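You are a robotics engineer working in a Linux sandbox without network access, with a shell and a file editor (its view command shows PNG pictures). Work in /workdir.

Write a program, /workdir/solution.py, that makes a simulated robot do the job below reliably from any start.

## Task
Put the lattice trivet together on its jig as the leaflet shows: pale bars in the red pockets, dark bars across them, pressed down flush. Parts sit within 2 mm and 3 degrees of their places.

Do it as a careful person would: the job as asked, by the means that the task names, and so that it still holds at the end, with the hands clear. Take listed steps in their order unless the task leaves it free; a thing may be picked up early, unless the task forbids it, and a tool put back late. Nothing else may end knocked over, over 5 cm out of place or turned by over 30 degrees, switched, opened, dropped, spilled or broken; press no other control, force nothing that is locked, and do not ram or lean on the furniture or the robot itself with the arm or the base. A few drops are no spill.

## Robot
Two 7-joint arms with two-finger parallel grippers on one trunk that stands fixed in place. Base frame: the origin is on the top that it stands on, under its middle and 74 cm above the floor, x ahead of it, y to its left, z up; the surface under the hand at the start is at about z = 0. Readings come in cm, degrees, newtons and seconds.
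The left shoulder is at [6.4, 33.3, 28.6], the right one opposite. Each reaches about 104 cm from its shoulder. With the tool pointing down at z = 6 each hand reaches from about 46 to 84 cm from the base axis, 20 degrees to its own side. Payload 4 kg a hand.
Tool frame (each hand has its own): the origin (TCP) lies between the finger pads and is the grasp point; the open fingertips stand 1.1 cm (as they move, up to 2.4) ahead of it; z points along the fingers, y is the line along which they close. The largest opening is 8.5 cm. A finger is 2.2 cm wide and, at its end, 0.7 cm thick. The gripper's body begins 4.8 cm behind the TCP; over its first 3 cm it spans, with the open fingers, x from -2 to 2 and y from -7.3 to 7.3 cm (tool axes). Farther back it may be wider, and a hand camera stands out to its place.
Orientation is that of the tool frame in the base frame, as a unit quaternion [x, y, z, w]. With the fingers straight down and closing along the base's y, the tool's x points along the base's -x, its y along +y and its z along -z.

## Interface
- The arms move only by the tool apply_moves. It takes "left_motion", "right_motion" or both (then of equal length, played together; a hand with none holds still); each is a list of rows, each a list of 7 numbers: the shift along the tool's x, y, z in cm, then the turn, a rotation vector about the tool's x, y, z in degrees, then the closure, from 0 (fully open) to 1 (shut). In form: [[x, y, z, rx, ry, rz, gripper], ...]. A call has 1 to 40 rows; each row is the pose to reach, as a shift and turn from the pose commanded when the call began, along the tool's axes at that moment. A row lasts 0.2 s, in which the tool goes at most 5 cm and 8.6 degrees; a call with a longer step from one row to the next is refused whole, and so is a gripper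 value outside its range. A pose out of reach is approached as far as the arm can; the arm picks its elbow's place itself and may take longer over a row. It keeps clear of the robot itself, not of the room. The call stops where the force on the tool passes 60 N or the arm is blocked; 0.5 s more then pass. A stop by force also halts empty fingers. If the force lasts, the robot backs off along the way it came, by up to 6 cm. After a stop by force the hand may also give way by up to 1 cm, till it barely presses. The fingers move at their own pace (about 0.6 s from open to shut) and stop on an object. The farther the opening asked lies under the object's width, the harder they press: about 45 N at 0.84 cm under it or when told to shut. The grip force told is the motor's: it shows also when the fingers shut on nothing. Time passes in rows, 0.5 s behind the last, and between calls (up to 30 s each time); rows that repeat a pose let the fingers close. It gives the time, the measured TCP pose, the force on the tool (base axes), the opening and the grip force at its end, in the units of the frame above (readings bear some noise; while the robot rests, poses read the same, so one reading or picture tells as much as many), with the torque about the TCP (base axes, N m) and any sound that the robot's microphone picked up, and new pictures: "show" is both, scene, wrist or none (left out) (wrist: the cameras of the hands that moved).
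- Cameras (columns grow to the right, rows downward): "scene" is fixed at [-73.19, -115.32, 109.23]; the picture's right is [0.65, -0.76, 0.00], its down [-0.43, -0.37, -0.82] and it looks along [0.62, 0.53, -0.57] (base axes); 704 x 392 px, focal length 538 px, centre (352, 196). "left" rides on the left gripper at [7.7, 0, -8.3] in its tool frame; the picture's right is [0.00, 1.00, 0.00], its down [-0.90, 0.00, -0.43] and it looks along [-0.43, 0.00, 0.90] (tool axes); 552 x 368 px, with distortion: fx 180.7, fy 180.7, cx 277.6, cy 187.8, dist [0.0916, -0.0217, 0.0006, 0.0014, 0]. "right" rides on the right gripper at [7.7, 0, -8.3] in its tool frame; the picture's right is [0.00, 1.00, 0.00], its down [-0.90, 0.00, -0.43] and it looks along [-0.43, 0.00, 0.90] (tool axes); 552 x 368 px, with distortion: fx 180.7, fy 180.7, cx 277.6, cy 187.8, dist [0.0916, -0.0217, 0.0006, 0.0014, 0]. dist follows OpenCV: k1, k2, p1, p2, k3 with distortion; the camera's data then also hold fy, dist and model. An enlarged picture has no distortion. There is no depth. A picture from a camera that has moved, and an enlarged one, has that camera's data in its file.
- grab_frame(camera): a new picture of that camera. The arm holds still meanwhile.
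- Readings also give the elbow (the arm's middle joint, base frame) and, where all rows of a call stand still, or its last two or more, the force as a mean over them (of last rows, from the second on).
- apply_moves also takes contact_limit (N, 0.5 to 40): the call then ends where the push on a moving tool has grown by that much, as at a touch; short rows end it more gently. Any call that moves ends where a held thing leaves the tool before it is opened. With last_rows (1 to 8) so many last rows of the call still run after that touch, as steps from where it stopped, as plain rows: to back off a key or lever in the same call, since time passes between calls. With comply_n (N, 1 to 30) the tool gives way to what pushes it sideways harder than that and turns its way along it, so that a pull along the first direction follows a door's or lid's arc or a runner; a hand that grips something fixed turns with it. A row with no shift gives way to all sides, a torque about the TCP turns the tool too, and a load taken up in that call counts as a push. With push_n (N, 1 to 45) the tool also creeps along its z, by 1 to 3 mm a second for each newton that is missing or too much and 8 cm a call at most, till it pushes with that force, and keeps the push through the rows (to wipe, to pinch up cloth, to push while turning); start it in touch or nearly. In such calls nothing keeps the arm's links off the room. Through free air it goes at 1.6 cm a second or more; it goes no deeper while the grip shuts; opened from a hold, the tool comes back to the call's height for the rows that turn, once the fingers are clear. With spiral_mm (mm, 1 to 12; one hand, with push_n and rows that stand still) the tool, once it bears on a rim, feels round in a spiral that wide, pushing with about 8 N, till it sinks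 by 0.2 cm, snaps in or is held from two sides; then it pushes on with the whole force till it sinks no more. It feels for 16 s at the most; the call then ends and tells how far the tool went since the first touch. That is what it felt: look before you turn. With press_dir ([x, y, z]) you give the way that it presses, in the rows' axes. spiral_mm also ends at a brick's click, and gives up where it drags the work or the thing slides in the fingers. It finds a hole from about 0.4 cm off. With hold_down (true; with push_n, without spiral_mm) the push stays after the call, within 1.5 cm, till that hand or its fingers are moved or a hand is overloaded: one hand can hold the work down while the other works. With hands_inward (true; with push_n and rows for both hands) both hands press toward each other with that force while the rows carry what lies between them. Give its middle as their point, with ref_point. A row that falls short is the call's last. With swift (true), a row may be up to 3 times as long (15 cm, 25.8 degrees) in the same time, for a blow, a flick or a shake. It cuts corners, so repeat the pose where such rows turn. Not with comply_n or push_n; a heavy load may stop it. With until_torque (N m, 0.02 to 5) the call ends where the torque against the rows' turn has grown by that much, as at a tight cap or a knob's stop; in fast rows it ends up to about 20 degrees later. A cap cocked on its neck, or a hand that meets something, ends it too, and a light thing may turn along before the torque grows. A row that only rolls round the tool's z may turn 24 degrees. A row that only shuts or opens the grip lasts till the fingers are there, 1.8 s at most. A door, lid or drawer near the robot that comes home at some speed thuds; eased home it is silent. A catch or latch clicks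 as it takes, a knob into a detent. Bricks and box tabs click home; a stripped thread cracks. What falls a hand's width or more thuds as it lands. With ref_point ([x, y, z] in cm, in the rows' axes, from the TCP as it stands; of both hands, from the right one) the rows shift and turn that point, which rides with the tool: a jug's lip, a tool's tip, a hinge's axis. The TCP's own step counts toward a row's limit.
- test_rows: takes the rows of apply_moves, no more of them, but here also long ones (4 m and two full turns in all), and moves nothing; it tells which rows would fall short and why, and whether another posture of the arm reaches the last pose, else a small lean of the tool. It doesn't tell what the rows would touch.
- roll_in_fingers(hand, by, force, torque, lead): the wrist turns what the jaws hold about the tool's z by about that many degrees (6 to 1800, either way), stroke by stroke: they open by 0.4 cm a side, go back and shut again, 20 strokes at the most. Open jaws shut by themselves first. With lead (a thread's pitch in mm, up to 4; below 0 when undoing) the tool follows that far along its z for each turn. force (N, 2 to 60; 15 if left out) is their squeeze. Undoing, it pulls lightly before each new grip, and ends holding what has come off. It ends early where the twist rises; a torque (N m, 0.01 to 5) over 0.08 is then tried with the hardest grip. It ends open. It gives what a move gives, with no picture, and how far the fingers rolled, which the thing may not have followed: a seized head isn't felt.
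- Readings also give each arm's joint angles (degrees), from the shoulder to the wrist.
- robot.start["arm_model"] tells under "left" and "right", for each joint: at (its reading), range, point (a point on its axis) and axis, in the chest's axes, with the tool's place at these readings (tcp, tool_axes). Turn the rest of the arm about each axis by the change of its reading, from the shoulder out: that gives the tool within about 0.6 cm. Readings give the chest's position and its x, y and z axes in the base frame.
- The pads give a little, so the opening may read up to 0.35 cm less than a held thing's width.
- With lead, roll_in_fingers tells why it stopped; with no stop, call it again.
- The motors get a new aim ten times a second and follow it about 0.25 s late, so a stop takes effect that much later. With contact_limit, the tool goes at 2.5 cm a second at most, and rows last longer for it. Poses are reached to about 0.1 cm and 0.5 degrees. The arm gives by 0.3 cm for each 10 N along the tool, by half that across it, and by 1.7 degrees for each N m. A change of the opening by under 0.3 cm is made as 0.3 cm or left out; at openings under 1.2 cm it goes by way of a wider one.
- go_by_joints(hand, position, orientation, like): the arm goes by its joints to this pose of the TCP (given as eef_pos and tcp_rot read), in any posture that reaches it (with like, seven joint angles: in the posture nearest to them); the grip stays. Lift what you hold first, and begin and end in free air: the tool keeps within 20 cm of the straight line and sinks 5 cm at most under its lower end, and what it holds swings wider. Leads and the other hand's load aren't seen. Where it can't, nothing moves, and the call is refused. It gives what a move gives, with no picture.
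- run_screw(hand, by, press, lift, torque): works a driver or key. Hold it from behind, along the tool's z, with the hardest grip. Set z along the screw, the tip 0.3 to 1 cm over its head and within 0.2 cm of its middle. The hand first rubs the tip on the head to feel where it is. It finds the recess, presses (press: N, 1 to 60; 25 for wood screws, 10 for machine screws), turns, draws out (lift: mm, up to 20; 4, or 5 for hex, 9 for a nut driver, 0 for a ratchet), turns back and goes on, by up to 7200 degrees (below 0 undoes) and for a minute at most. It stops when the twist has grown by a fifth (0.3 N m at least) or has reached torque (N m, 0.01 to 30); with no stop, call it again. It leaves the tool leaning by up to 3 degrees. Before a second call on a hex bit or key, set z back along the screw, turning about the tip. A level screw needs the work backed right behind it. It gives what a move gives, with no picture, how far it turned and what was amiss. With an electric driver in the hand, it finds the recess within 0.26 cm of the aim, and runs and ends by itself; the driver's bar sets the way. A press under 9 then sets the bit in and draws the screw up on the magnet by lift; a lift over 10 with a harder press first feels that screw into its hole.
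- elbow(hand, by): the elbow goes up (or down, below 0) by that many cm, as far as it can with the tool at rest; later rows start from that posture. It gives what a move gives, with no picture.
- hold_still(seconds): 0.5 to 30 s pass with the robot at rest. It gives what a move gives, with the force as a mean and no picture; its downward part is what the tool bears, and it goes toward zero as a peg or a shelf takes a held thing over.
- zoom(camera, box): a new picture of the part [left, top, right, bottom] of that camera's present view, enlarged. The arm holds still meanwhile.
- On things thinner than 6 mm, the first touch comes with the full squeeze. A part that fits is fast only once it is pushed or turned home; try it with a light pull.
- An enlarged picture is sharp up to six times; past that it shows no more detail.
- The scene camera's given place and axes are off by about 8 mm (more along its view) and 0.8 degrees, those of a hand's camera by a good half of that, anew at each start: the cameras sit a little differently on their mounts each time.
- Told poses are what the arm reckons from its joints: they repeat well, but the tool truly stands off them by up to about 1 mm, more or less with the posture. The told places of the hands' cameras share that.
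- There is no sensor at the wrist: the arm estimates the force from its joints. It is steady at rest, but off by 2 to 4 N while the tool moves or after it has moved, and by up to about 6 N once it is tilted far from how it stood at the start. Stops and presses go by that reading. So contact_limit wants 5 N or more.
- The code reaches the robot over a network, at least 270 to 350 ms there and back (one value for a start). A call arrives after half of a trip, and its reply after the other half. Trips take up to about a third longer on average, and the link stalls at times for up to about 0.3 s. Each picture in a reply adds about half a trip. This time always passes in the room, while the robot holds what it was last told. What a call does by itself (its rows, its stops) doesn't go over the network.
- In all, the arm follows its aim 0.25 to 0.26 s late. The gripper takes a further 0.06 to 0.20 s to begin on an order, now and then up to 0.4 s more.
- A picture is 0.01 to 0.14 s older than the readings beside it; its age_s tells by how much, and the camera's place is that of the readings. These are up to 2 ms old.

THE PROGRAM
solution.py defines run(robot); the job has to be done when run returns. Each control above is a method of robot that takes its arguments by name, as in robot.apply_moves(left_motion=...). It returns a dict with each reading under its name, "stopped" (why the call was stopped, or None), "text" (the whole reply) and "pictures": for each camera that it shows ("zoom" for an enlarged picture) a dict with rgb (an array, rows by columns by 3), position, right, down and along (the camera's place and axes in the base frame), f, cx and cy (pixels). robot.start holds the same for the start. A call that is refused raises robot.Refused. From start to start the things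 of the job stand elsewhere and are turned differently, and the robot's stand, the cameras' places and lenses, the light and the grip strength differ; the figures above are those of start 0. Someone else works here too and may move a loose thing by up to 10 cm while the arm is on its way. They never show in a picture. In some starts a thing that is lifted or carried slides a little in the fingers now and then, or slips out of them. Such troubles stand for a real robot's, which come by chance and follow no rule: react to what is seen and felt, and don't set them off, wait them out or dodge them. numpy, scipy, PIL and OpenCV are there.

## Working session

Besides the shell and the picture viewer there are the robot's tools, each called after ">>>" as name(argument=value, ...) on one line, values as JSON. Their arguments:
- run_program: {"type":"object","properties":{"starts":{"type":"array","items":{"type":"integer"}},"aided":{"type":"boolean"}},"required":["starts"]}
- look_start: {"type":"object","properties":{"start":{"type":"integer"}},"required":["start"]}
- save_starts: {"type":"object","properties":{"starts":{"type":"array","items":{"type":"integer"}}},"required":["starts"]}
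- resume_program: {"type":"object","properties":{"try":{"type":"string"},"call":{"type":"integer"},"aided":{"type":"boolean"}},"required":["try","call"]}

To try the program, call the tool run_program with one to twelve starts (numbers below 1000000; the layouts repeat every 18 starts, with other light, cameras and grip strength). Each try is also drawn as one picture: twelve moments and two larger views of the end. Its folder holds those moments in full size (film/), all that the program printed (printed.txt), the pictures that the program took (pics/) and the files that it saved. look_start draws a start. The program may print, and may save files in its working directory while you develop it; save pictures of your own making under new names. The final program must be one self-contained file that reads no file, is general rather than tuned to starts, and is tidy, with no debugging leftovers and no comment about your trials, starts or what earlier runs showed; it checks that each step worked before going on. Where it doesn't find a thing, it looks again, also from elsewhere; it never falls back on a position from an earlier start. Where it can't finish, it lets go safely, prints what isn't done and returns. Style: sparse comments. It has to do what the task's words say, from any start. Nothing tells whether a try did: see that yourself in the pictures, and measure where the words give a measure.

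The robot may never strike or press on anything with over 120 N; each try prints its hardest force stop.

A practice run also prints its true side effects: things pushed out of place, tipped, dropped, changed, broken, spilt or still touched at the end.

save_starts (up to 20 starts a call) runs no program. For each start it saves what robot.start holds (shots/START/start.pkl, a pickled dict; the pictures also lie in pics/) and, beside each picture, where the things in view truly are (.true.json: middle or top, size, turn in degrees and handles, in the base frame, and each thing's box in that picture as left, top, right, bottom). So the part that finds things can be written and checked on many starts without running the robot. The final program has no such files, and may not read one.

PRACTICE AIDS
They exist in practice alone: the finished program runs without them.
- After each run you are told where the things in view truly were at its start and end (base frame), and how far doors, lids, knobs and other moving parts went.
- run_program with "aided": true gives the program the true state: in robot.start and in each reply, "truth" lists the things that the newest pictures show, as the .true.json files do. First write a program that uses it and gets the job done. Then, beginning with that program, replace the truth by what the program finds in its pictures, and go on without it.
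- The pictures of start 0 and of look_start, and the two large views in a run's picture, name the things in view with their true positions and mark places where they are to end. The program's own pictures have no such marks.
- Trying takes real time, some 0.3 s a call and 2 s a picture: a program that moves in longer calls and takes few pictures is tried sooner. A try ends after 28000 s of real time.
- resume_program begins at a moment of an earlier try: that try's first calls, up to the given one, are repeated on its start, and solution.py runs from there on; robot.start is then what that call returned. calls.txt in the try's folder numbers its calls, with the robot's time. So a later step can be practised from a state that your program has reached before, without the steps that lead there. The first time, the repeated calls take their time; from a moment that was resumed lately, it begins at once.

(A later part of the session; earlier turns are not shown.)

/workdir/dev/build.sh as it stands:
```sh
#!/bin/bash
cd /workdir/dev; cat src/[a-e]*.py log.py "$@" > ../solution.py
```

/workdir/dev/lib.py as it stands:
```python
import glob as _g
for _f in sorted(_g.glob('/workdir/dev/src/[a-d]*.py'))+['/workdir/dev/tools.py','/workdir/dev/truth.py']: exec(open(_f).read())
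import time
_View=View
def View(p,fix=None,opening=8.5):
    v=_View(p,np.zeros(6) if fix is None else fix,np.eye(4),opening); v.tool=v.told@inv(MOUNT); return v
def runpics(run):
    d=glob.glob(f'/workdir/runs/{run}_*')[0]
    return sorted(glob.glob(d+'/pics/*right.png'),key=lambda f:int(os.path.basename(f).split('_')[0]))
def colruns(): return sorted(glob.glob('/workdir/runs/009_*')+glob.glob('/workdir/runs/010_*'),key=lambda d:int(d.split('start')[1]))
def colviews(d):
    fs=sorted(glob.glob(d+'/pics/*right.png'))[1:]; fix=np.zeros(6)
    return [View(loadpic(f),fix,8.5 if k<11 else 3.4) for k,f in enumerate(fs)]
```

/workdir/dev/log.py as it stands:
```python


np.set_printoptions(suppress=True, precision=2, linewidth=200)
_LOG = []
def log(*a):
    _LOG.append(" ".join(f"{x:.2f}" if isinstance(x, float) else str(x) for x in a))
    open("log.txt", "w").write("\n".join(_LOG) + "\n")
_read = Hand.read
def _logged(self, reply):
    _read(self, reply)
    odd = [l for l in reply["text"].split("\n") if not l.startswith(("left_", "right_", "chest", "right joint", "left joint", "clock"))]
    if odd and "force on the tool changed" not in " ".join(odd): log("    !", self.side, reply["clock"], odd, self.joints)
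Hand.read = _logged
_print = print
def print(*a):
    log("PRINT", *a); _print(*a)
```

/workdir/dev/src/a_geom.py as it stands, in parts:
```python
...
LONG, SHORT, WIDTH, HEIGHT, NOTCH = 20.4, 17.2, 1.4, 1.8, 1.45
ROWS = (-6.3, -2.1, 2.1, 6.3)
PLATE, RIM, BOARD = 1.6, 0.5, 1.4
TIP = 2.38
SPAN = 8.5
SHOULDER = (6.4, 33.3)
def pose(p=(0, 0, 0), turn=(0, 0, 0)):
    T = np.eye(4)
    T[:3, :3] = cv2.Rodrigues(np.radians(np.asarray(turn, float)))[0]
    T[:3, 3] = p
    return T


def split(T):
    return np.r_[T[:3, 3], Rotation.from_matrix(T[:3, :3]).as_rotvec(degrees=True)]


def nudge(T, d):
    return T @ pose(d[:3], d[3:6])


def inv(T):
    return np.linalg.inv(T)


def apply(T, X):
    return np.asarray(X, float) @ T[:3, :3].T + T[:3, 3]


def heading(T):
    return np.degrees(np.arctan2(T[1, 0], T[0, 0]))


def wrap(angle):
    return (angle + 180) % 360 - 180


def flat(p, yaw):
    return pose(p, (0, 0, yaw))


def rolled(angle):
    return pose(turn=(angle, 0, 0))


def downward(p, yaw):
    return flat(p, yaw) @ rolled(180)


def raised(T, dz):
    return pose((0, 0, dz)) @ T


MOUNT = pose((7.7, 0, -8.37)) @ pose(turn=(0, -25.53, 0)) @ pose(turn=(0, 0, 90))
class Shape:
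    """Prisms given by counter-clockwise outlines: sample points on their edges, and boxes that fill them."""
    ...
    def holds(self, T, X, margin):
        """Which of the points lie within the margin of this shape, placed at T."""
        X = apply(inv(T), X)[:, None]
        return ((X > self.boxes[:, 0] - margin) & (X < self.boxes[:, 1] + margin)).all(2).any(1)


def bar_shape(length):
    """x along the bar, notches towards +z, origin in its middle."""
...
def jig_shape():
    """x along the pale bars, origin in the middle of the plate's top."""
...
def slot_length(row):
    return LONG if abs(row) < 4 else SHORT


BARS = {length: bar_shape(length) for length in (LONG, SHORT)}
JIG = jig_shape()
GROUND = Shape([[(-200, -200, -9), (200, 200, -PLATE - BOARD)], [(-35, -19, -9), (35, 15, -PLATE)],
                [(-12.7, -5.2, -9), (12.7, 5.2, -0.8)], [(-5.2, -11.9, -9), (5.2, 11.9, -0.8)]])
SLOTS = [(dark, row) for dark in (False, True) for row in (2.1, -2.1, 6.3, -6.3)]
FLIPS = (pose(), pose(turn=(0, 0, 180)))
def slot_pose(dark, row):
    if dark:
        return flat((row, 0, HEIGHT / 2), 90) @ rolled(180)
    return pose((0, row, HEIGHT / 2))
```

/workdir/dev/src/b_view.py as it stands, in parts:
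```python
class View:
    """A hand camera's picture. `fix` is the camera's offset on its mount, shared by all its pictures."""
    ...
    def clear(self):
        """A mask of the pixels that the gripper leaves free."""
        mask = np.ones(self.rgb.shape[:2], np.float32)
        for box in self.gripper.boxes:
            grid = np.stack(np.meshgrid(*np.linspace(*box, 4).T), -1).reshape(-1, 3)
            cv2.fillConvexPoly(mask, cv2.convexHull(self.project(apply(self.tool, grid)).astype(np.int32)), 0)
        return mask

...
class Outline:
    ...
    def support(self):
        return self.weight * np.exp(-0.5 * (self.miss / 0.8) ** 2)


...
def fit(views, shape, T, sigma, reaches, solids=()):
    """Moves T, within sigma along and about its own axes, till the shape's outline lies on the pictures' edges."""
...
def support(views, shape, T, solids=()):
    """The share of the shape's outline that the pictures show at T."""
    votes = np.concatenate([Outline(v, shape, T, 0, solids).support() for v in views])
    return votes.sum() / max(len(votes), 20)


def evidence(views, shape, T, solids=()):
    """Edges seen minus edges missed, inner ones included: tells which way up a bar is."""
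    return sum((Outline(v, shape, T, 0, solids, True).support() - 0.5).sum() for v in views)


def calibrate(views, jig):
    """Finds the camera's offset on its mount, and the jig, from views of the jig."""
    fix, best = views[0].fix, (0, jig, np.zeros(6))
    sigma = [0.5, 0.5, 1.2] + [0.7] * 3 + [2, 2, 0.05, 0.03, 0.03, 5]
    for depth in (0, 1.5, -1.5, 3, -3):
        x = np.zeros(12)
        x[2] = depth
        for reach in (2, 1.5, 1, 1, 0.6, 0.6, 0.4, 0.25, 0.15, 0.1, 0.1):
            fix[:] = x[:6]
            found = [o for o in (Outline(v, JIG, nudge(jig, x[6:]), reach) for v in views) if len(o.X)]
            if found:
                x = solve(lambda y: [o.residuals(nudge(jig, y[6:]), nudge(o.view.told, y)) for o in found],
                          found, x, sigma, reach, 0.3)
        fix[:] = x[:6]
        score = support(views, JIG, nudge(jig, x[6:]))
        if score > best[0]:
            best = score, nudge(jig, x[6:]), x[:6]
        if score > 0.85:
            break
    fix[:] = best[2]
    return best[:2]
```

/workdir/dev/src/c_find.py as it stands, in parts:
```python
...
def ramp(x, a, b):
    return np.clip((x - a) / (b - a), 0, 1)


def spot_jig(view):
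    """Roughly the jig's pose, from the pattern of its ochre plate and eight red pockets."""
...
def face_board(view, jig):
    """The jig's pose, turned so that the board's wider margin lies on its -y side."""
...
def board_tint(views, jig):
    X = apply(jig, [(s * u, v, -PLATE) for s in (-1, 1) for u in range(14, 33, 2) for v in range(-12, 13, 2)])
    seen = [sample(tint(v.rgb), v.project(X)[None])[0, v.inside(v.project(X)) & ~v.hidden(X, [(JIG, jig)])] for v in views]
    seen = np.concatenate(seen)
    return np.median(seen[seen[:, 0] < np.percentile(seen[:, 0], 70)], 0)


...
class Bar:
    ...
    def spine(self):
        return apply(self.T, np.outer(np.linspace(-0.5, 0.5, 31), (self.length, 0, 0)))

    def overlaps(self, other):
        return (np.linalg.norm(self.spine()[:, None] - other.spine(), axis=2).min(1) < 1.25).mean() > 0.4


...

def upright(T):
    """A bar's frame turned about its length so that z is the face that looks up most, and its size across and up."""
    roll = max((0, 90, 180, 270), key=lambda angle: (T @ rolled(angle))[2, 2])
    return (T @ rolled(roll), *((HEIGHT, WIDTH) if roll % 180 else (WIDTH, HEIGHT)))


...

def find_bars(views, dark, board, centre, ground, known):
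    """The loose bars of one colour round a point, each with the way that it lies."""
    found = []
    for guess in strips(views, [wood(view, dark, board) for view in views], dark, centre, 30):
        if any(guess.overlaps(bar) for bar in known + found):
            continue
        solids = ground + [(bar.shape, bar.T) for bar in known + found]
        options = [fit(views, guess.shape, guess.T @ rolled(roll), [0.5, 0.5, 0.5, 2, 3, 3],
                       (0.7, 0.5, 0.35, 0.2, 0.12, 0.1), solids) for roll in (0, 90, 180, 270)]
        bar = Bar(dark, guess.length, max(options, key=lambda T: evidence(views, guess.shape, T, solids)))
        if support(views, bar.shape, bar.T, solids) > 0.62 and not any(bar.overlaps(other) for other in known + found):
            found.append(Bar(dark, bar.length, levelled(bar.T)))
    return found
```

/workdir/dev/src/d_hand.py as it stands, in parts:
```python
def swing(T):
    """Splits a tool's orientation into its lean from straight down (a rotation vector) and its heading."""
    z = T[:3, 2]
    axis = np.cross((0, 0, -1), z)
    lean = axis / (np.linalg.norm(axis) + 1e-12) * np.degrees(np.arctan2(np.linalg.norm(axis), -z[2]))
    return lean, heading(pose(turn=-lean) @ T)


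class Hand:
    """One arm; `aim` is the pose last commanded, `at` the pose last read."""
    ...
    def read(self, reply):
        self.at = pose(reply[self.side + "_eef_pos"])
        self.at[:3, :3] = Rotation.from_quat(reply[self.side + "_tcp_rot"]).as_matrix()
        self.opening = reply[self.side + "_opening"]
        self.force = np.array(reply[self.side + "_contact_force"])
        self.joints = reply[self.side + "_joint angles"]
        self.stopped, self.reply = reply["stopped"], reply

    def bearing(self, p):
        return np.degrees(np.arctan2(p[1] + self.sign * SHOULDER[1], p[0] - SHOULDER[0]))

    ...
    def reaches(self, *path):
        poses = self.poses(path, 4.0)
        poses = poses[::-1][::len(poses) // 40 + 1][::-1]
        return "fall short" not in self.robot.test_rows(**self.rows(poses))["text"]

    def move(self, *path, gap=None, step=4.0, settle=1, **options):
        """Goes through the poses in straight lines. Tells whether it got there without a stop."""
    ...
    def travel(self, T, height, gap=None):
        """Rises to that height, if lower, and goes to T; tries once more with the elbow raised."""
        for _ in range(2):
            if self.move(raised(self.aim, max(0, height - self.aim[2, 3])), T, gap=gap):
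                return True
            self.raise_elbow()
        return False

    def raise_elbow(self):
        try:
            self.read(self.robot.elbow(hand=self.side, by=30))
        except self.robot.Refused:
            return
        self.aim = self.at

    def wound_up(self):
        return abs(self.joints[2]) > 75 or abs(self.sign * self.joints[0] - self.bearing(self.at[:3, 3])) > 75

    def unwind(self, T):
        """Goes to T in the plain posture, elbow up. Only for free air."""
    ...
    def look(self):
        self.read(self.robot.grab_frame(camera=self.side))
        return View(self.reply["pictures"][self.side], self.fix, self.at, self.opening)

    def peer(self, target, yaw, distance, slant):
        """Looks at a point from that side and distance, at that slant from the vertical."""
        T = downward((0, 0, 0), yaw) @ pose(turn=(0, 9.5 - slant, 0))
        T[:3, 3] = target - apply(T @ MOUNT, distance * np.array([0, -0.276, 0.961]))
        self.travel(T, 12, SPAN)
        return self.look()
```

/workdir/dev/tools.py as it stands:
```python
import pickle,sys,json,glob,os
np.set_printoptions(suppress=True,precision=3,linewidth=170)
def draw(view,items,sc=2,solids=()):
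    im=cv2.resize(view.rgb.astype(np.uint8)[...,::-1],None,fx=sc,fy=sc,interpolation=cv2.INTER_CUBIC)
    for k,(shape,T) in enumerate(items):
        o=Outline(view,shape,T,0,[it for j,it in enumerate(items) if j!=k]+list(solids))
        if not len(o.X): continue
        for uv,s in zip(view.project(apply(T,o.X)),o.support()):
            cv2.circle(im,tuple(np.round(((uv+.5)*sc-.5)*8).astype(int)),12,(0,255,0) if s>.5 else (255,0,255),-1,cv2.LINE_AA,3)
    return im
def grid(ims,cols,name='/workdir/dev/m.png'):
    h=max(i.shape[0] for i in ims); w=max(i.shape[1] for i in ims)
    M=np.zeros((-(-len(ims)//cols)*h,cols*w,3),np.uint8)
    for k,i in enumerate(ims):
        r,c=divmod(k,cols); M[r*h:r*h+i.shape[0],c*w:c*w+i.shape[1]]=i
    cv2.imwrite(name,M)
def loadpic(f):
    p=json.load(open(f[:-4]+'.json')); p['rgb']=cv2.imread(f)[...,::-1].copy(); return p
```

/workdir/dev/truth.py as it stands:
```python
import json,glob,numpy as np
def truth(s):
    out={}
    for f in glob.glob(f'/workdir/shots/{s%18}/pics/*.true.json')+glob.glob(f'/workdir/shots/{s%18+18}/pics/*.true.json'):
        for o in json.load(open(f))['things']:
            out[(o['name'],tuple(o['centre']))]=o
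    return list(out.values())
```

```bash
cd /workdir; cp -r dev/src dev/src_v1; python3 - <<'EOF'
p='dev/src/a_geom.py'; s=open(p).read()
s=s.replace('''BARS = {length: bar_shape(length) for length in (LONG, SHORT)}
JIG = jig_shape()
''','''def pale_shape():
    """The four pale bars in their pockets, in the jig's frame."""
    shape = Shape(np.concatenate([BARS[slot_length(row)].boxes + (0, row, HEIGHT / 2) for row in ROWS]))
    shape.edges = np.concatenate([BARS[slot_length(row)].edges + np.outer((1, 0, 0, 0), (0, row, HEIGHT / 2)) for row in ROWS])
    return shape


BARS = {length: bar_shape(length) for length in (LONG, SHORT)}
JIG, PALE = jig_shape(), pale_shape()
''')
open(p,'w').write(s)

p='dev/src/c_find.py'; s=open(p).read()
a=s.index('def upright(T):'); b=s.index('def find_bars(')
s=s[:a]+'''def roll_of(T):
    return np.degrees(np.arctan2(T[2, 1], T[2, 2]))


def upright(T):
    """A bar's frame with its roll taken out, and the bar's size across and up in that frame."""
    c, s = np.abs(rolled(roll_of(T))[1, 1:3])
    return T @ rolled(-roll_of(T)), c * WIDTH + s * HEIGHT, s * WIDTH + c * HEIGHT


def squared(T):
    """The bar rolled till one of its faces looks up."""
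    return T @ rolled(90 * round(roll_of(T) / 90) - roll_of(T))


def levelled(T):
    """Lays a bar that is nearly flat on the table, the board or the plate exactly so."""
    U, _, tall = upright(squared(T))
    for floor in (0, BOARD, BOARD + PLATE):
        if abs(U[2, 0]) < 0.02 and abs(split(inv(T) @ squared(T))[3]) < 9 and abs(U[2, 3] - tall / 2 - floor) < 0.3:
            return flat((*U[:2, 3], floor + tall / 2), heading(U)) @ inv(U) @ squared(T)
    return T


'''+s[b:]
s=s.replace('''    def overlaps(self, other):
        return (np.linalg.norm(self.spine()[:, None] - other.spine(), axis=2).min(1) < 1.25).mean() > 0.4
''','''    def fits(self, slot):
        return (self.dark, self.length) == (slot[0], slot_length(slot[1]))

    def overlaps(self, other):
        return (np.linalg.norm(self.spine()[:, None] - other.spine(), axis=2).min(1) < 1.25).mean() > 0.4

    def lies_on(self, other):
        apart = self.spine()[:, None] - other.spine()
        return ((np.linalg.norm(apart[..., :2], axis=2) < 1.2) & (apart[..., 2] > 0.7)).any()
''')
open(p,'w').write(s)
EOF
cat > dev/src/e_job.py <<'EOF'


POSTS = np.array([(0, 0), SHOULDER, (SHOULDER[0], -SHOULDER[1])])
PARK, LOOKOUT = downward((32, 56, 42), 100), downward((36, -12, 40), 0)
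CARRY = BOARD + PLATE + HEIGHT + 1.5 + HEIGHT / 2
HOVER = 0.5
STATIONS = [(0, 0), (24, 0), (-24, 0), (12, 18), (-12, 18), (38, 0), (-38, 0), (20, -12), (-20, -12)]


class Setback(Exception):
    """A step went wrong in a way that a fresh look may mend."""


def grasp(T, flip, offset, lean, depth):
    """The tool's pose for taking a bar that far off its middle, leaning along it, the tips that far down its sides."""
    U, _, tall = upright(T)
    lift = 1.1 * abs(np.sin(np.radians(lean)))
    return U @ flip @ pose((offset, 0, tall / 2 - 0.7)) @ rolled(180) @ pose(turn=(0, lean, 0)) \
        @ pose((0, 0, depth - 0.7 - lift - TIP))


def fingers(tool, inner, outer):
    """Points in the room that the fingertips take up, between two openings."""
    y = np.linspace(inner / 2, outer / 2 + 0.7, 4)
    grid = np.meshgrid(np.linspace(-1.1, 1.1, 5), np.r_[y, -y], TIP - np.arange(4) * 0.8)
    return apply(tool, np.stack(grid, -1).reshape(-1, 3))


class Hunt:
    """The odds of where a bar's way in lies, along and across it from where it was seen."""

    def __init__(self):
        self.x, self.y = np.meshgrid(np.arange(-20, 21) * 0.02, np.arange(-10, 11) * 0.02)
        self.odds = (1 + (self.x / 0.1) ** 2) ** -1.5 * (1 + (self.y / 0.06) ** 2) ** -2

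    def best(self):
        cell = cv2.GaussianBlur(self.odds, (0, 0), 1.5).argmax()
        return pose((self.x.flat[cell], self.y.flat[cell], 0))

    def failed(self, miss, dark):
        """A dark bar sinks half way when it is right in one direction only."""
        along = ramp(abs(self.x - miss[0]), 0.07, 0.02)
        across = ramp(abs(self.y - miss[1]) + 0.12 * abs(miss[5]), 0.1, 0.04)
        neither = (1 - along) * (1 - across)
        chance = 1 - along * across if not dark else neither if abs(miss[2]) > 1.5 else 1 - along * across - neither
        self.odds *= chance + 0.15


class Job:
    def __init__(self, robot):
        self.robot, self.left, self.right = robot, Hand(robot, "left"), Hand(robot, "right")
        self.jig = self.board = None
        self.loose, self.placed = [], {}
        self.held = self.hold = None

    # Looking

    def ground(self):
        return [(GROUND, self.jig), (JIG, self.jig)]

    def bars(self, but=None):
        return [(bar.shape, bar.T) for bar in self.loose + list(self.placed.values()) if bar is not but]

    def solids(self, but=None):
        return self.ground() + self.bars(but)

    def find_jig(self):
        right = self.right
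        for x, y in ((0, 0), (0, 25), (4, -30), (14, 0), (-8, 8)):
            right.travel(pose((x, y, 0)) @ LOOKOUT, 0, SPAN)
            views = [right.look()]
            jig = spot_jig(views[0])
            if jig is None:
                continue
            for twist, distance, slant in ((85, 22, 20), (30, 22, 34), (-25, 21, 15), (-85, 24, 30)):
                views.append(right.peer(jig[:3, 3], right.bearing(jig[:3, 3]) + twist, distance, slant))
            score, jig = calibrate(views, jig)
            log("jig", score, split(jig), right.fix)
            if score > 0.75:
                self.jig = face_board(views[0], jig)
                self.board = board_tint(views, self.jig)
                return views
        return None

    def look_round(self, centre, distance=30, slant=24):
        target = np.array([*centre[:2], 2.5])
        for post in POSTS[1:]:
            away = target[:2] - post
            target[:2] = post + away * max(1, 23 / np.linalg.norm(away))
        yaws = sorted((-45, 0, 45), key=lambda yaw: yaw * swing(self.right.aim)[1], reverse=True)
        return [self.right.peer(target, yaw, distance, slant) for yaw in yaws]

    def note_bars(self, views, centre):
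        """Replaces what is known of the loose bars round a point by what these views show."""
        far = [bar for bar in self.loose if np.linalg.norm(bar.T[:2, 3] - centre[:2]) > 16]
        self.loose = []
        for dark in (False, True):
            self.loose += find_bars(views, dark, self.board, centre, self.ground(), list(self.placed.values()) + self.loose)
        self.loose += [bar for bar in far if not any(bar.overlaps(other) for other in self.loose)]
        log("bars", centre.round(), len(self.loose), *["\n      " + str(b) + str(split(upright(b.T)[0]).round(1)) + f" {roll_of(b.T):.0f}" for b in self.loose])

    def take_stock(self, spot):
        """Looks from further places, the nearest to the spot first, till all eight bars are accounted for."""
        stations = [apply(self.jig, (*station, 0)) for station in STATIONS]
        for centre in sorted(stations, key=lambda centre: np.linalg.norm(centre[:2] - spot[:2])):
            if len(self.loose) + len(self.placed) >= len(SLOTS):
                break
            self.note_bars(self.look_round(centre), centre)

    def inspect(self):
        """Measures the placed bars, and gives for each slot how high its ends stand. Strays count as loose again."""
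        views = self.look_round(self.jig[:3, 3], 23, 30)
        self.jig = fit(views, JIG, self.jig, [0.2, 0.2, 0.05, 0.05, 0.05, 0.5], (0.4, 0.2, 0.1), self.bars())
        proud = {}
        for slot, bar in self.placed.items():
            bar.T = self.jig @ slot_pose(*slot)
        for slot, bar in list(self.placed.items()):
            home, solids, ends = bar.T, self.solids(bar), bar.spine()[[0, -1]]
            options = [fit(views, bar.shape, raised(home, dz) @ pose(turn=(0, pitch, 0)), [0.1, 0.1, 0.2, 1, 1, 0.5],
                           (0.3, 0.2, 0.1, 0.1), solids) for dz, pitch in ((0, 0), (0.25, 1.5), (0.25, -1.5), (0.6, 0))]
            bar.T = max(options, key=lambda T: evidence(views, bar.shape, T, solids))
            off = (bar.spine()[[0, -1]] - ends) @ self.jig[:3, :3]
            log("inspect", slot, off.round(2).tolist(), support(views, bar.shape, bar.T, solids))
            if support(views, bar.shape, bar.T, solids) < 0.5 or np.abs(off[:, :2]).max() > 0.2 or \
                    (not bar.dark and off[:, 2].max() > 0.25):
                del self.placed[slot]
            else:
                proud[slot] = off[:, 2]
        return proud, views

    # Planning

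    def effort(self, tool):
        """A cost for a tool pose: near the arm's own shoulder, near a stop of the wrist, the camera near a post."""
        span = np.linalg.norm(apply(tool, (0, 0, -31)) - (6, -33, 28.6))
        eye = apply(tool, MOUNT[:3, 3])
        twist = abs(self.right.twist(tool))
        return 8 * max(0, 26 - span) + max(0, twist - 90) / 25 + 20 * (twist > 160) \
            + 0.5 * np.maximum(0, 15 - np.linalg.norm(POSTS - eye[:2], axis=1)).sum() \
            + max(0, -16 - apply(inv(self.jig), eye)[1])

    def free(self, points, margin, but=None):
        return not any(shape.holds(T, points, margin).any() for shape, T in self.solids(but))

    def on_jig(self, bar):
        return (np.abs(apply(inv(self.jig), bar.spine())[:, :2]) < (11.8, 11)).all(1).any()

    def next_bar(self, slot):
        """A bar that is in the way, or else the nearest one for the slot."""
        def distance(bar):
            return np.linalg.norm(bar.T[:2, 3] - self.jig[:2, 3])
        bar = min(filter(self.on_jig, self.loose), key=distance, default=None) \
            or min((bar for bar in self.loose if bar.fits(slot)), key=distance, default=None)
        for _ in range(3):
            bar = next((other for other in self.loose if bar and other is not bar and other.lies_on(bar)), bar)
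        return bar

    def seat(self, slot, hold, yaw=0):
        """The cost and the bar's pose for seating it with this hold, from a tool heading; None if the hold won't do."""
        options = []
        below = [(JIG, self.jig)] + [(bar.shape, bar.T) for bar in self.placed.values()]
        for flip in FLIPS:
            T = self.jig @ slot_pose(*slot) @ flip
            tool = T @ inv(hold)
            depth = T[2, 3] + HEIGHT / 2 - apply(tool, (0, 0, TIP))[2]
            tips = fingers(tool, WIDTH + 0.4, 2.4)
            if tool[2, 2] < -0.9 and depth > 0.6 and not any(shape.holds(S, tips, 0.03).any() for shape, S in below):
                options.append((self.effort(tool) + abs(wrap(swing(tool)[1] - yaw)) / 200, T))
        return min(options, key=lambda option: option[0], default=None)

    def plan_grasp(self, bar, slot):
        """The best way to take the bar, as arguments of grasp(), and the opening to come with."""
        _, across, tall = upright(bar.T)
        options = []
        for cost, *how in HOLDS:
            for extra, depth, play in ((0, tall - 0.4, 2), (1, tall - 0.4, 1.1), (3, 0.85, 2), (4, 0.85, 1.1), (9, 0.3, 2)):
                tool = grasp(bar.T, *how, depth)
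                if self.free(fingers(tool, across + 0.5, across + play), 0.2 if depth > 0.5 else 0.05, bar):
                    seat = self.seat(slot, inv(tool) @ squared(bar.T), swing(tool)[1])
                    options.append((cost + extra + self.effort(tool) + (seat[0] if seat else 15), (*how, depth), across + play))
                    break
        for _, how, gap in sorted(options, key=lambda option: option[0])[:12]:
            tool = grasp(bar.T, *how)
            self.right.gap = gap
            if self.right.reaches(*self.way_to(raised(tool, 7)), tool):
                log("plan", str(bar), split(upright(bar.T)[0]), roll_of(bar.T), how[1:], gap, "twist", self.right.twist(tool))
                return how, gap
        raise Setback(f"there is no way to take the {bar}")

    def way_to(self, tool):
        """A path for the empty hand that does its turning over the jig."""
        here = self.right.aim
        path = [raised(here, max(0, 12 - here[2, 3]))]
        if abs(wrap(swing(tool)[1] - swing(here)[1])) > 30:
            hub = (self.jig[:3, 3] + tool[:3, 3]) / 2
            path.append(downward((max(hub[0], 28), hub[1], 15), swing(tool)[1]))
        return path + [tool]

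    def way_out(self, tool):
        """A path for the held bar that turns only where it swings clear of the posts."""
        here = self.right.aim
        for t in np.linspace(0, 1, 21):
            step = (tool[:3, 3] - here[:3, 3]) * t
            middle = (here @ self.hold)[:3, 3] + step
            if np.linalg.norm(POSTS - middle[:2], axis=1).min() > LONG / 2 + 7 and apply(inv(self.jig), middle)[1] > -9:
                break
        return [pose(step) @ here, tool]

    # Handling

    def pick(self, bar, slot):
        right = self.right
        how, gap = self.plan_grasp(bar, slot)
        if not right.move(*self.way_to(raised(grasp(bar.T, *how), 7)), gap=gap):
            raise Setback("the way to the bar is barred")
        for height, along in ((how[3] + 0.7, 0.3), (0, 0.05)):
            view = right.look()
            T = fit([view], bar.shape, bar.T, [along, 0.3, 0.005, 0.01, 0.01, 2], (0.6, 0.4, 0.2, 0.1), self.solids(bar))
            T = slide(view, bar.shape, T, self.solids(bar))
            log("  sight", split(inv(bar.T) @ T), support([view], bar.shape, T, self.solids(bar)))
            if support([view], bar.shape, T, self.solids(bar)) < 0.6 or np.linalg.norm((T - bar.T)[:3, 3]) > 1:
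                raise Setback(f"the {bar} is no longer where it was")
            bar.T, tool = T, grasp(T, *how)
            if height:
                arrived = right.move(raised(tool, height))
            else:
                arrived = right.move(raised(tool, how[3] + 0.5), tool, step=0.4, contact_limit=8)
            if not arrived and np.linalg.norm(right.at[:3, 3] - tool[:3, 3]) > 0.25:
                raise Setback("the fingers met something")
        right.grip(0)
        if not WIDTH - 0.4 < right.opening < 2.5:
            raise Setback("the fingers shut on no bar")
        self.loose.remove(bar)
        off = split(inv(right.at) @ tool)
        self.held, self.hold = bar, nudge(pose(), off * (1, 0, 1, 0, 1, 0)) @ inv(tool) @ squared(bar.T)
        self.carry(raised(right.aim, max(2.5, CARRY - bar.spine()[:, 2].min())), step=2)
        self.measure(right.look(), True)

    def carry(self, *path, **options):
        arrived = self.right.move(*path, **options)
        self.check_grip()
        if not arrived:
            raise Setback("the bar can't be carried there")

    def check_grip(self):
        if self.right.opening < WIDTH - 0.45 or "left the tool" in (self.right.stopped or ""):
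            bar, self.held = self.held, None
            raise Setback(f"the {bar} slipped from the fingers")

    def measure(self, view, any_roll=False):
        """The held bar's pose in this view. `hold` follows it only where the bar has moved in the fingers."""
        self.check_grip()
        shape, guess = self.held.shape, view.tool @ self.hold
        T = fit([view], shape, guess, [0.08, 0.1, 0.06, 0.5, 0.3, 0.5], (0.3, 0.15, 0.1, 0.06))
        starts = [guess @ rolled(roll) for roll in (90, 180, 270) if any_roll]
        if support([view], shape, T) < 0.8:
            pivot = apply(view.tool, (0, 0, TIP - 0.7))
            starts += [pose(pivot + guess[:3, 0] * shift + view.tool[:3, 2] * sink, view.tool[:3, 1] * pitch) @ pose(-pivot) @ guess
                       for shift in (0, 0.7, -0.7, 1.5, -1.5) for sink in (0, 0.5) for pitch in (0, 5, -5, 11, -11)]
        others = [fit([view], shape, start, [0.5, 0.2, 0.3, 1, 3, 0.7], (0.5, 0.3, 0.15, 0.1, 0.06)) for start in starts]
        seen = slide(view, shape, max([T] + others, key=lambda S: evidence([view], shape, S) + 6 * (S is T)))
        log("  hold", split(inv(guess) @ seen), support([view], shape, seen), "" if seen is T else "MOVED")
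        if support([view], shape, seen) < 0.55:
            raise Setback("the bar isn't seen in the fingers")
        if seen is not T:
            self.hold = inv(view.tool) @ seen
        return seen

    def held_frame(self):
        """In the tool's frame: a frame along the held bar with z towards the hand, and the bar's size along z."""
        U, _, tall = upright(rolled(180) @ self.hold)
        return rolled(180) @ U, tall

    def turn_over(self, slot):
        """The left hand takes the bar by its end and rolls it, and the right takes it anew."""
        left, right, bar = self.left, self.right, self.held
        slope = pose((33, -2, 22), (45, 0, 0)) @ flat((0, 0, 0), 90)
        middle = slope @ pose((-bar.length / 2, 0, 0))
        tools = [middle @ flip @ inv(self.held_frame()[0]) for flip in FLIPS]
        tool = min(tools, key=lambda T: self.effort(T) + 10 * (apply(inv(slope), T[:3, 3])[0] > -7))
        self.carry(*self.way_out(downward((*tool[:2, 3], 15), swing(tool)[1])), tool)
        seen = self.measure(right.look())
        end = upright(inv(slope) @ seen)[0]
        end = slope @ min((end @ flip for flip in FLIPS), key=lambda T: -T[0, 0]) @ pose((bar.length / 2, 0, 0))
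        pinch = end @ pose((TIP - 1.8, 0, 0)) @ pose(turn=(0, -90, 0)) @ flat((0, 0, 0), -90)
        options = []
        for roll in (90, 180, 270):
            turned = end @ rolled(roll) @ inv(end)
            for cost, flip, offset, lean in HOLDS:
                again = middle @ grasp(inv(middle) @ turned @ seen, flip, offset, lean, HEIGHT - 0.4)
                seat = self.seat(slot, inv(again) @ turned @ seen, swing(again)[1])
                if seat and again[:3, 0] @ tool[:3, 0] > 0 and apply(inv(end), again[:3, 3])[0] < -5.5:
                    options.append((cost + seat[0], turned, again))
        if not options:
            raise Setback("no new hold fits the jig")
        _, turned, again = min(options, key=lambda option: option[0])
        back = pose((0, 0, -9))
        if not (left.move(pinch @ back, gap=4) and left.move(pinch, step=1, contact_limit=10)):
            raise Setback("the left hand can't get at the bar")
        left.grip(0)
        if left.opening < WIDTH - 0.45:
            raise Setback("the left hand missed the bar")
        right.grip(4.5)
        self.held = None
        left.move(turned @ pinch)
        right.move(again, step=1)
        right.grip(0)
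        self.held, self.hold = bar, inv(again) @ turned @ seen
        self.check_grip()
        self.stow_left()
        self.measure(right.look(), True)
        self.carry(downward((*right.aim[:2, 3], 15), swing(right.aim)[1]))

    def stow_left(self):
        left = self.left
        if np.linalg.norm(left.aim[:3, 3] - PARK[:3, 3]) > 5:
            left.grip(4)
            left.move(left.aim @ pose((0, 0, -9)))
            left.travel(PARK, 0)

    def sight_seat(self, slot, flip):
        """The held bar's place and the tool's pose in the bar's frame, both from one picture."""
        view = self.right.look()
        seen = self.measure(view)
        if self.seat(slot, self.hold) is None:
            raise Setback("the bar has slid in the fingers")
        held = [(self.held.shape, seen)]
        base = fit([view], JIG, self.jig, [0.08, 0.08, 0.04, 0.1, 0.1, 0.2], (0.25, 0.15, 0.1, 0.05), self.bars() + held)
        if support([view], JIG, base, self.bars() + held) < 0.5:
            raise Setback("the jig isn't where it was")
        if self.held.dark:
            solids = [(JIG, base)] + held + [(bar.shape, bar.T) for bar in self.placed.values() if bar.dark]
            base = fit([view], PALE, base, [0.06, 0.06, 0.02, 0.1, 0.1, 0.2], (0.15, 0.1, 0.05), solids)
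        log("  base", split(inv(self.jig) @ base))
        return base @ slot_pose(*slot) @ flip, inv(seen) @ view.tool

    def place(self, slot):
        right, bar, hunt = self.right, self.held, Hunt()
        rim = HEIGHT if bar.dark else RIM
        _, home = self.seat(slot, self.hold, swing(right.aim)[1])
        flip = inv(self.jig @ slot_pose(*slot)) @ home
        self.carry(*self.way_out(raised(home, CARRY - home[2, 3]) @ inv(self.hold)))
        home, grip = self.sight_seat(slot, flip)
        self.carry(raised(home, rim + HOVER) @ grip, step=1)
        for _ in range(12):
            home, grip = self.sight_seat(slot, flip)
            tool = home @ hunt.best() @ grip
            right.move(raised(tool, rim + HOVER), raised(tool, -0.3), step=0.15, contact_limit=8)
            self.check_grip()
            log("  down", hunt.best()[:2, 3], split(inv(home) @ right.at @ inv(grip)), right.force)
            if bar.dark and right.at[2, 3] < tool[2, 3] + 0.6:
                right.move(raised(tool, -0.8), step=0.15, contact_limit=15)
                log("  pressed", right.at[2, 3] - tool[2, 3], right.force)
            short = right.at[2, 3] - tool[2, 3]
            if short < 0.15:
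                # Pushed into the same corner of their pockets, the pale bars lie in line for the dark ones.
                corner = self.jig[:3, :3] @ (0.1, 0.1, 0) * (not bar.dark)
                right.move(pose(corner) @ raised(tool, short))
                log("  corner", (right.at[:3, 3] - tool[:3, 3]) @ self.jig[:3, :3], right.force)
                right.grip(2.4)
                self.held, self.placed[slot] = None, Bar(bar.dark, bar.length, home)
                right.move(raised(right.aim, 7), step=2)
                return
            hunt.failed(split(inv(home) @ right.at @ inv(grip)), bar.dark)
            self.carry(raised(tool, max(rim, short) + HOVER), step=0.5)
            if short > rim + 0.35:
                raise Setback(f"something is in the {bar}'s way")
        raise Setback(f"the {bar} won't go in")

    def press(self, slot, ends):
        """Presses a dark bar down at its outer crossings with the shut fingertips, the higher end first."""
        right, bar = self.right, self.placed[slot]
        for _, x in sorted(zip(-ends, (ROWS[0], ROWS[-1]))):
            top = apply(self.jig @ slot_pose(*slot), (x, 0, -HEIGHT / 2))
            tool = min((downward(top + (0, 0, TIP), heading(bar.T) + turn) for turn in (0, 180)), key=self.effort)
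            if right.travel(raised(tool, 2), 10, 0):
                right.move(raised(tool, -1), step=0.2, contact_limit=20)
                log("  press", right.at[2, 3] - tool[2, 3], right.force)
                right.move(raised(tool, 3))

    def set_down(self):
        """Lays the held bar on a free part of the board."""
        right, bar = self.right, self.held
        U, tall = self.held_frame()
        others = np.concatenate([other.spine()[:, :2] for other in self.loose] + [POSTS[:1]])

        def cost(T):
            room = np.linalg.norm(Bar(bar.dark, bar.length, T).spine()[:, None, :2] - others, axis=2).min()
            return self.effort(T @ inv(U)) + 10 * max(0, 4.5 - room) + np.linalg.norm((T - right.aim)[:2, 3]) / 20

        spot = min((self.jig @ flat((side * u, v, tall / 2 - PLATE), yaw)
                    for side in (-1, 1) for u in np.arange(17, 33) for v in (0, 4, -4) for yaw in (90, -90)), key=cost)
        tool = spot @ inv(U)
        lowest = Bar(bar.dark, bar.length, right.aim @ self.hold).spine()[:, 2].min()
        self.carry(raised(right.aim, max(0, CARRY + 0.5 - lowest)), step=2)
        self.carry(*self.way_out(raised(tool, CARRY + 0.5 - spot[2, 3])))
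        right.move(raised(tool, -0.5), step=0.4, contact_limit=8)
        self.check_grip()
        bar.T = levelled(right.at @ self.hold)
        log("  set down", split(inv(tool) @ right.at), split(bar.T))
        self.loose.append(bar)
        self.held = None
        self.withdraw()

    def withdraw(self):
        right = self.right
        right.grip(max(right.opening + 1, 2.4))
        right.move(raised(right.aim, max(0, 12 - right.aim[2, 3])), step=2)

    def let_go(self):
        """Puts down what is held, and gets both hands clear."""
        self.stow_left()
        if self.held:
            try:
                return self.set_down()
            except Setback:
                if self.held:
                    self.right.move(raised(self.right.aim, -self.right.aim[2, 3]), step=0.4, contact_limit=8)
        self.held = None
        self.withdraw()

    # The job

    def straighten(self):
        right = self.right
        if abs(right.joints[2]) > 40:
            right.raise_elbow()
        if right.wound_up():
            right.move(raised(right.aim, max(0, 36 - right.aim[2, 3])))
            right.unwind(LOOKOUT)
        log("posture", right.joints)

    def prepare(self):
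        for hand, goal in ((self.left, PARK), (self.right, LOOKOUT)):
            hand.move(pose((-6, 0, 5)) @ hand.aim)
            hand.travel(goal, 0)
            if hand.wound_up():
                hand.unwind(goal)
        views = self.find_jig()
        if views is None:
            return False
        ends = [apply(self.jig, (u, 0, 0)) for u in (-24, 24)]
        rounds = [self.look_round(centre) for centre in ends]
        _, self.jig = calibrate(views + rounds[0] + rounds[1], self.jig)
        log("jig", _, split(self.jig), self.right.fix)
        for centre, seen in zip(ends, rounds):
            self.note_bars(seen, centre)
        self.take_stock(self.jig[:3, 3])
        return True

    def review(self):
        """Checks the lattice, and presses down the dark bars that stand proud. Tells whether all is home."""
        for _ in range(3):
            proud, views = self.inspect()
            if len(self.loose) + len(self.placed) < len(SLOTS):
                self.note_bars(views, self.jig[:3, 3])
                self.take_stock(self.jig[:3, 3])
                return False
            proud = {slot: ends for slot, ends in proud.items() if slot[0] and ends.max() > 0.12}
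            if not proud:
                return True
            for slot, ends in proud.items():
                self.press(slot, ends)
        return False

    def fetch(self, bar, slot):
        """Puts the bar into the slot, or else aside."""
        self.pick(bar, slot)
        wanted = bar.fits(slot) and not any(map(self.on_jig, self.loose))
        if wanted and (slot_pose(*slot) @ inv(self.hold))[2, 2] > -0.5:
            self.turn_over(slot)
        if wanted and self.seat(slot, self.hold):
            self.place(slot)
        else:
            self.set_down()

    def recover(self, bar):
        spot = self.right.aim[:3, 3]
        self.let_go()
        self.straighten()
        if bar in self.loose:
            spot = bar.T[:3, 3]
        self.note_bars(self.look_round(spot), spot)
        if self.placed:
            self.review()
        self.take_stock(spot)

    def build(self):
        """Gives what is left undone."""
        if not self.prepare():
            return "the jig wasn't found"
        for _ in range(24):
            slot = next((slot for slot in SLOTS if slot not in self.placed), None)
            if slot is None:
                return "the dark bars aren't all flush"
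            self.straighten()
            bar = self.next_bar(slot)
            if bar is None:
                return f"no {Bar(slot[0], slot_length(slot[1]), None)} was found; {len(self.placed)} of 8 bars are in"
            try:
                self.fetch(bar, slot)
            except Setback as setback:
                print("Setback:", setback)
                self.recover(bar)
                continue
            if slot in self.placed and len(self.placed) in (4, 8) and self.review() and len(self.placed) == 8:
                return None
        return f"only {len(self.placed)} of 8 bars are in"


def run(robot):
    job = Job(robot)
    undone = job.build()
    job.right.travel(raised(job.right.aim, 6), 15)
    print("Not done: " + undone if undone else "The trivet is put together.")
EOF
python3 - <<'EOF'
p='/workdir/dev/src/e_job.py'; s=open(p).read()
s=s.replace('''STATIONS = [''','''HOLDS = [(cost + abs(lean) / 4, flip, offset, lean) for flip in FLIPS for lean in (0, 7, -7, 14, -14)
         for cost, offset in ((0, 0), (1.4, 4.2), (1.4, -4.2), (2, 1), (2, -1), (2, 2.1), (2, -2.1))]
STATIONS = [''')
open(p,'w').write(s)
p='/workdir/dev/src/b_view.py'; s=open(p).read()
s=s.replace('''def calibrate(views, jig):''','''def slide(view, shape, T, solids=()):
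    """T, unless the view shows the bar shifted along its length."""
    shifted = [fit([view], shape, T @ pose((x, 0, 0)), [0.3] + [0.01] * 5, (0.2, 0.1), solids) for x in np.arange(-3, 3.1, 0.3)]
    shifted = [S for S in shifted if np.linalg.norm((S - T)[:3, 3]) > 0.12]
    return max([T] + shifted, key=lambda S: evidence([view], shape, S, solids) + 2 * (S is T))


def calibrate(views, jig):''')
open(p,'w').write(s)
EOF
cat > dev/t9.py <<'EOF'
exec(open('/workdir/dev/lib.py').read())
d='/workdir/runs/011_start17/pics/'
fix=np.array([-0.35,0.1,1.68,-0.24,0.03,0.56])
S=BARS[LONG]
for n,L in ((156,LONG),(165,LONG),(124,SHORT),(128,SHORT),(52,LONG)):
  S=BARS[L]
  v=View(loadpic(d+f'{n}_right.png'),fix,1.4)
  for off in (0,.2,-.3,.6,-1,2):
    g=v.tool@pose((-.16*(n>150),0,TIP-.5))@rolled(180*(n<150))
    t=time.time()
    T=fit([v],S,g@pose((off,0,0)),[0.08,0.1,0.06,0.5,0.3,0.5],(0.3,0.15,0.1,0.06))
    T2=slide(v,S,T)
    print(n,off,split(inv(g)@T).round(2),split(inv(g)@T2)[0].round(2),round(evidence([v],S,T),1),round(evidence([v],S,T2),1),round(time.time()-t,2))
EOF
python3 dev/t9.py
```

```text
156 0 [-0.    0.02 -0.02 -0.01  0.08  0.12] -0.0 27.2 27.2 0.15
156 0.2 [ 0.16  0.02 -0.05  0.   -0.12  0.14] 0.16 26.9 26.9 0.17
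156 -0.3 [-0.25  0.03  0.04 -0.01  0.34  0.1 ] -0.25 27.4 27.4 0.17
156 0.6 [ 0.54  0.02 -0.08  0.01 -0.26  0.17] 0.27 21.0 26.4 0.12
156 -1 [-1.    0.02 -0.01  0.    0.09  0.12] -0.0 19.4 27.7 0.12
156 2 [ 2.    0.03 -0.02  0.    0.06  0.12] 0.0 18.4 27.2 0.12
165 0 [-0.    0.03 -0.    0.01  0.01  0.09] -0.0 22.0 22.0 0.12
165 0.2 [ 0.16  0.02 -0.04  0.01 -0.14  0.11] 0.16 22.5 22.5 0.12
165 -0.3 [-0.25  0.03  0.05  0.    0.3   0.07] -0.25 24.9 24.9 0.12
165 0.6 [ 0.54  0.02 -0.06  0.01 -0.3   0.15] 0.26 15.4 23.5 0.12
165 -1 [-1.    0.03  0.01  0.01  0.02  0.09] -0.05 13.4 22.0 0.13
165 2 [ 2.    0.03 -0.01  0.01  0.01  0.12] -0.0 13.2 21.8 0.13
124 0 [ 0.02 -0.03  0.09  0.03  0.11  0.01] 0.02 31.8 31.8 0.12
124 0.2 [ 0.02 -0.03  0.09  0.03  0.14  0.01] 0.02 32.8 32.8 0.12
124 -0.3 [ 0.   -0.02  0.1   0.04 -0.    0.  ] 0.0 30.0 30.0 0.12
124 0.6 [ 0.5  -0.02  0.05  0.07 -0.02  0.03] 0.02 -3.0 26.6 0.12
124 -1 [-0.95 -0.03 -0.    0.03 -0.01  0.04] -0.19 -12.5 18.4 0.12
124 2 [ 2.01 -0.03 -0.    0.13 -0.02  0.15] -0.19 -21.5 17.7 0.12
128 0 [ 0.02 -0.02  0.1   0.03  0.2   0.02] 0.02 27.6 27.6 0.12
128 0.2 [ 0.03 -0.02  0.09  0.03  0.22  0.01] 0.03 27.6 27.6 0.12
128 -0.3 [-0.23 -0.03  0.01  0.04 -0.11  0.06] 0.02 4.9 20.7 0.12
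128 0.6 [ 0.33 -0.03  0.04  0.03  0.    0.04] 0.03 -3.7 26.1 0.12
128 -1 [-1.13 -0.02  0.12  0.05  0.17  0.01] 0.02 -19.1 26.1 0.12
128 2 [ 1.92 -0.01  0.08  0.12  0.23 -0.05] 0.02 -18.9 26.4 0.12Traceback (most recent call last):
  File "/workdir/dev/t9.py", line 7, in <module>
    v=View(loadpic(d+f'{n}_right.png'),fix,1.4)
           ~~~~~~~^^^^^^^^^^^^^^^^^^^^
  File "<string>", line 18, in loadpic
FileNotFoundError: [Errno 2] No such file or directory: '/workdir/runs/011_start17/pics/52_right.json'
```

```bash
cd /workdir; python3 - <<'EOF'
p='/workdir/dev/src/b_view.py'; s=open(p).read()
s=s.replace('''    shifted = [fit([view], shape, T @ pose((x, 0, 0)), [0.3] + [0.01] * 5, (0.2, 0.1), solids) for x in np.arange(-3, 3.1, 0.3)]
''','''    shifted = [fit([view], shape, T @ pose((x, 0, 0)), [0.3, 0.03, 0.02, 0.1, 0.1, 0.2], (0.3, 0.15, 0.1), solids)
               for x in np.arange(-3, 3.1, 0.3)]
''')
open(p,'w').write(s)
p='/workdir/dev/log.py'; s=open(p).read()
s=s.replace('"clock"))]','"clock", "taken"))]')
open(p,'w').write(s)
EOF
dev/build.sh; python3 -c "
import ast;ast.parse(open('/workdir/solution.py').read())"
```

```text
(no output)
```

>>> run_program(starts=[17])

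```text
start 17: the program crashed; ended at 21 s after 8 calls; force stops 0; side effects: none; picture: runs/014_start17/film.png
truly, at the start (base frame, cm): short maple bar middle [14.6, 10.4, 2.3], turned -45.0 degrees; long maple bar middle [11.0, 6.7, 2.3], turned -45.0 degrees; long maple bar middle [20.2, 24.0, 2.3], turned 166.0 degrees; short maple bar middle [18.3, 14.1, 2.3], turned -45.0 degrees; short walnut bar middle [49.3, -19.6, 2.3], turned 45.0 degrees; long walnut bar middle [45.6, -15.9, 2.3], turned 45.0 degrees; long walnut bar middle [56.6, -26.9, 2.3], turned 45.0 degrees; short walnut bar middle [53.0, -23.3, 2.3], turned 45.0 degrees; trivet leaflet middle [63.4, 20.8, 13.3], turned -59.0 degrees; trivet jig middle [35.4, -2.8, 2.5], turned -45.0 degrees; trivet board middle [36.8, -1.4, 1.1], turned -45.0 degrees
truly, at the end (base frame, cm): short maple bar middle [14.6, 10.4, 2.3], turned -45.0 degrees; long maple bar middle [11.0, 6.7, 2.3], turned -45.0 degrees; long maple bar middle [20.2, 24.0, 2.3], turned 166.0 degrees; short maple bar middle [18.3, 14.1, 2.3], turned -45.0 degrees; short walnut bar middle [49.3, -19.6, 2.3], turned 45.0 degrees; long walnut bar middle [45.6, -15.9, 2.3], turned 45.0 degrees; long walnut bar middle [56.6, -26.9, 2.3], turned 45.0 degrees; short walnut bar middle [53.0, -23.3, 2.3], turned 45.0 degrees; trivet jig middle [35.4, -2.8, 2.5], turned -45.0 degrees; folded orange t-shirt middle [26.3, 51.8, 3.1], turned 136.0 degrees; trivet board middle [36.8, -1.4, 1.1], turned -45.0 degrees; folded orange t-shirt middle [25.1, 51.6, 1.0], turned 134.0 degrees; toy mallet middle [44.0, 58.3, 1.7], turned 135.0 degrees
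Traceback (most recent call last):
  File "solution.py", line 1127, in run
    undone = job.build()
  File "solution.py", line 1104, in build
    if not self.prepare():
           ~~~~~~~~~~~~^^
  File "solution.py", line 1053, in prepare
    views = self.find_jig()
  File "solution.py", line 685, in find_jig
    views = [right.look()]
             ~~~~~~~~~~^^
  File "solution.py", line 604, in look
    self.read(self.robot.grab_frame(camera=self.side))
    ~~~~~~~~~^^^^^^^^^^^^^^^^^^^^^^^^^^^^^^^^^^^^^^^^^
  File "solution.py", line 1139, in _logged
    _read(self, reply)
    ~~~~~^^^^^^^^^^^^^
  File "solution.py", line 514, in read
    self.at = pose(reply[self.side + "_eef_pos"])
                   ~~~~~^^^^^^^^^^^^^^^^^^^^^^^^
KeyError: 'right_eef_pos'
```

```bash
cd /workdir; python3 - <<'EOF'
p='dev/src/d_hand.py'; s=open(p).read()
s=s.replace('''        self.read(self.robot.grab_frame(camera=self.side))
        return View(self.reply["pictures"][self.side], self.fix, self.at, self.opening)
''','''        return View(self.robot.grab_frame(camera=self.side)["pictures"][self.side], self.fix, self.at, self.opening)
''')
open(p,'w').write(s)
s=open('dev/log.py').read()
s+='''_look = Hand.look
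_POSES = []
def _looked(self):
    v = _look(self)
    _POSES.append([*split(self.at), self.opening, *self.fix, *split(inv(self.at) @ v.told @ inv(MOUNT))])
    np.savetxt("looks.txt", _POSES, "%.3f")
    return v
Hand.look = _looked
'''
open('dev/log.py','w').write(s)
EOF
dev/build.sh
```

```text
(no output)
```

>>> run_program(starts=[17])

```text
start 17: the program ran to its end; ended at 290 s after 151 calls; force stops 0; side effects: none; picture: runs/015_start17/film.png
truly, at the start (base frame, cm): short maple bar middle [14.6, 10.4, 2.3], turned -45.0 degrees; long maple bar middle [11.0, 6.7, 2.3], turned -45.0 degrees; long maple bar middle [20.2, 24.0, 2.3], turned 166.0 degrees; short maple bar middle [18.3, 14.1, 2.3], turned -45.0 degrees; short walnut bar middle [49.3, -19.6, 2.3], turned 45.0 degrees; long walnut bar middle [45.6, -15.9, 2.3], turned 45.0 degrees; long walnut bar middle [56.6, -26.9, 2.3], turned 45.0 degrees; short walnut bar middle [53.0, -23.3, 2.3], turned 45.0 degrees; trivet leaflet middle [63.4, 20.8, 13.3], turned -59.0 degrees; trivet jig middle [35.4, -2.8, 2.5], turned -45.0 degrees; trivet board middle [36.8, -1.4, 1.1], turned -45.0 degrees
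truly, at the end (base frame, cm): short maple bar middle [39.8, 1.6, 3.9], turned -45.0 degrees; long maple bar middle [33.8, -4.3, 3.9], turned -45.0 degrees; long maple bar middle [36.8, -1.4, 3.9], turned 135.0 degrees; short maple bar middle [30.8, -7.3, 3.9], turned -45.0 degrees; short walnut bar middle [49.3, -19.6, 2.3], turned 45.0 degrees; long walnut bar middle [45.6, -15.9, 2.3], turned 45.0 degrees; long walnut bar middle [33.9, -1.4, 3.9], turned 45.0 degrees; short walnut bar middle [53.0, -23.3, 2.3], turned 45.0 degrees; trivet jig middle [35.3, -2.8, 2.5], turned -45.0 degrees; trivet board middle [36.8, -1.4, 1.1], turned -45.0 degrees; trivet leaflet middle [63.4, 20.8, 13.3], turned -59.0 degrees; folded orange t-shirt middle [26.3, 51.8, 3.1], turned 136.0 degrees; folded orange t-shirt middle [25.1, 51.6, 1.0], turned 134.0 degrees; toy mallet middle [44.0, 58.3, 1.7], turned 135.0 degrees
Setback: the long pale bar slipped from the fingers
Not done: no long dark bar was found; 5 of 8 bars are in
```

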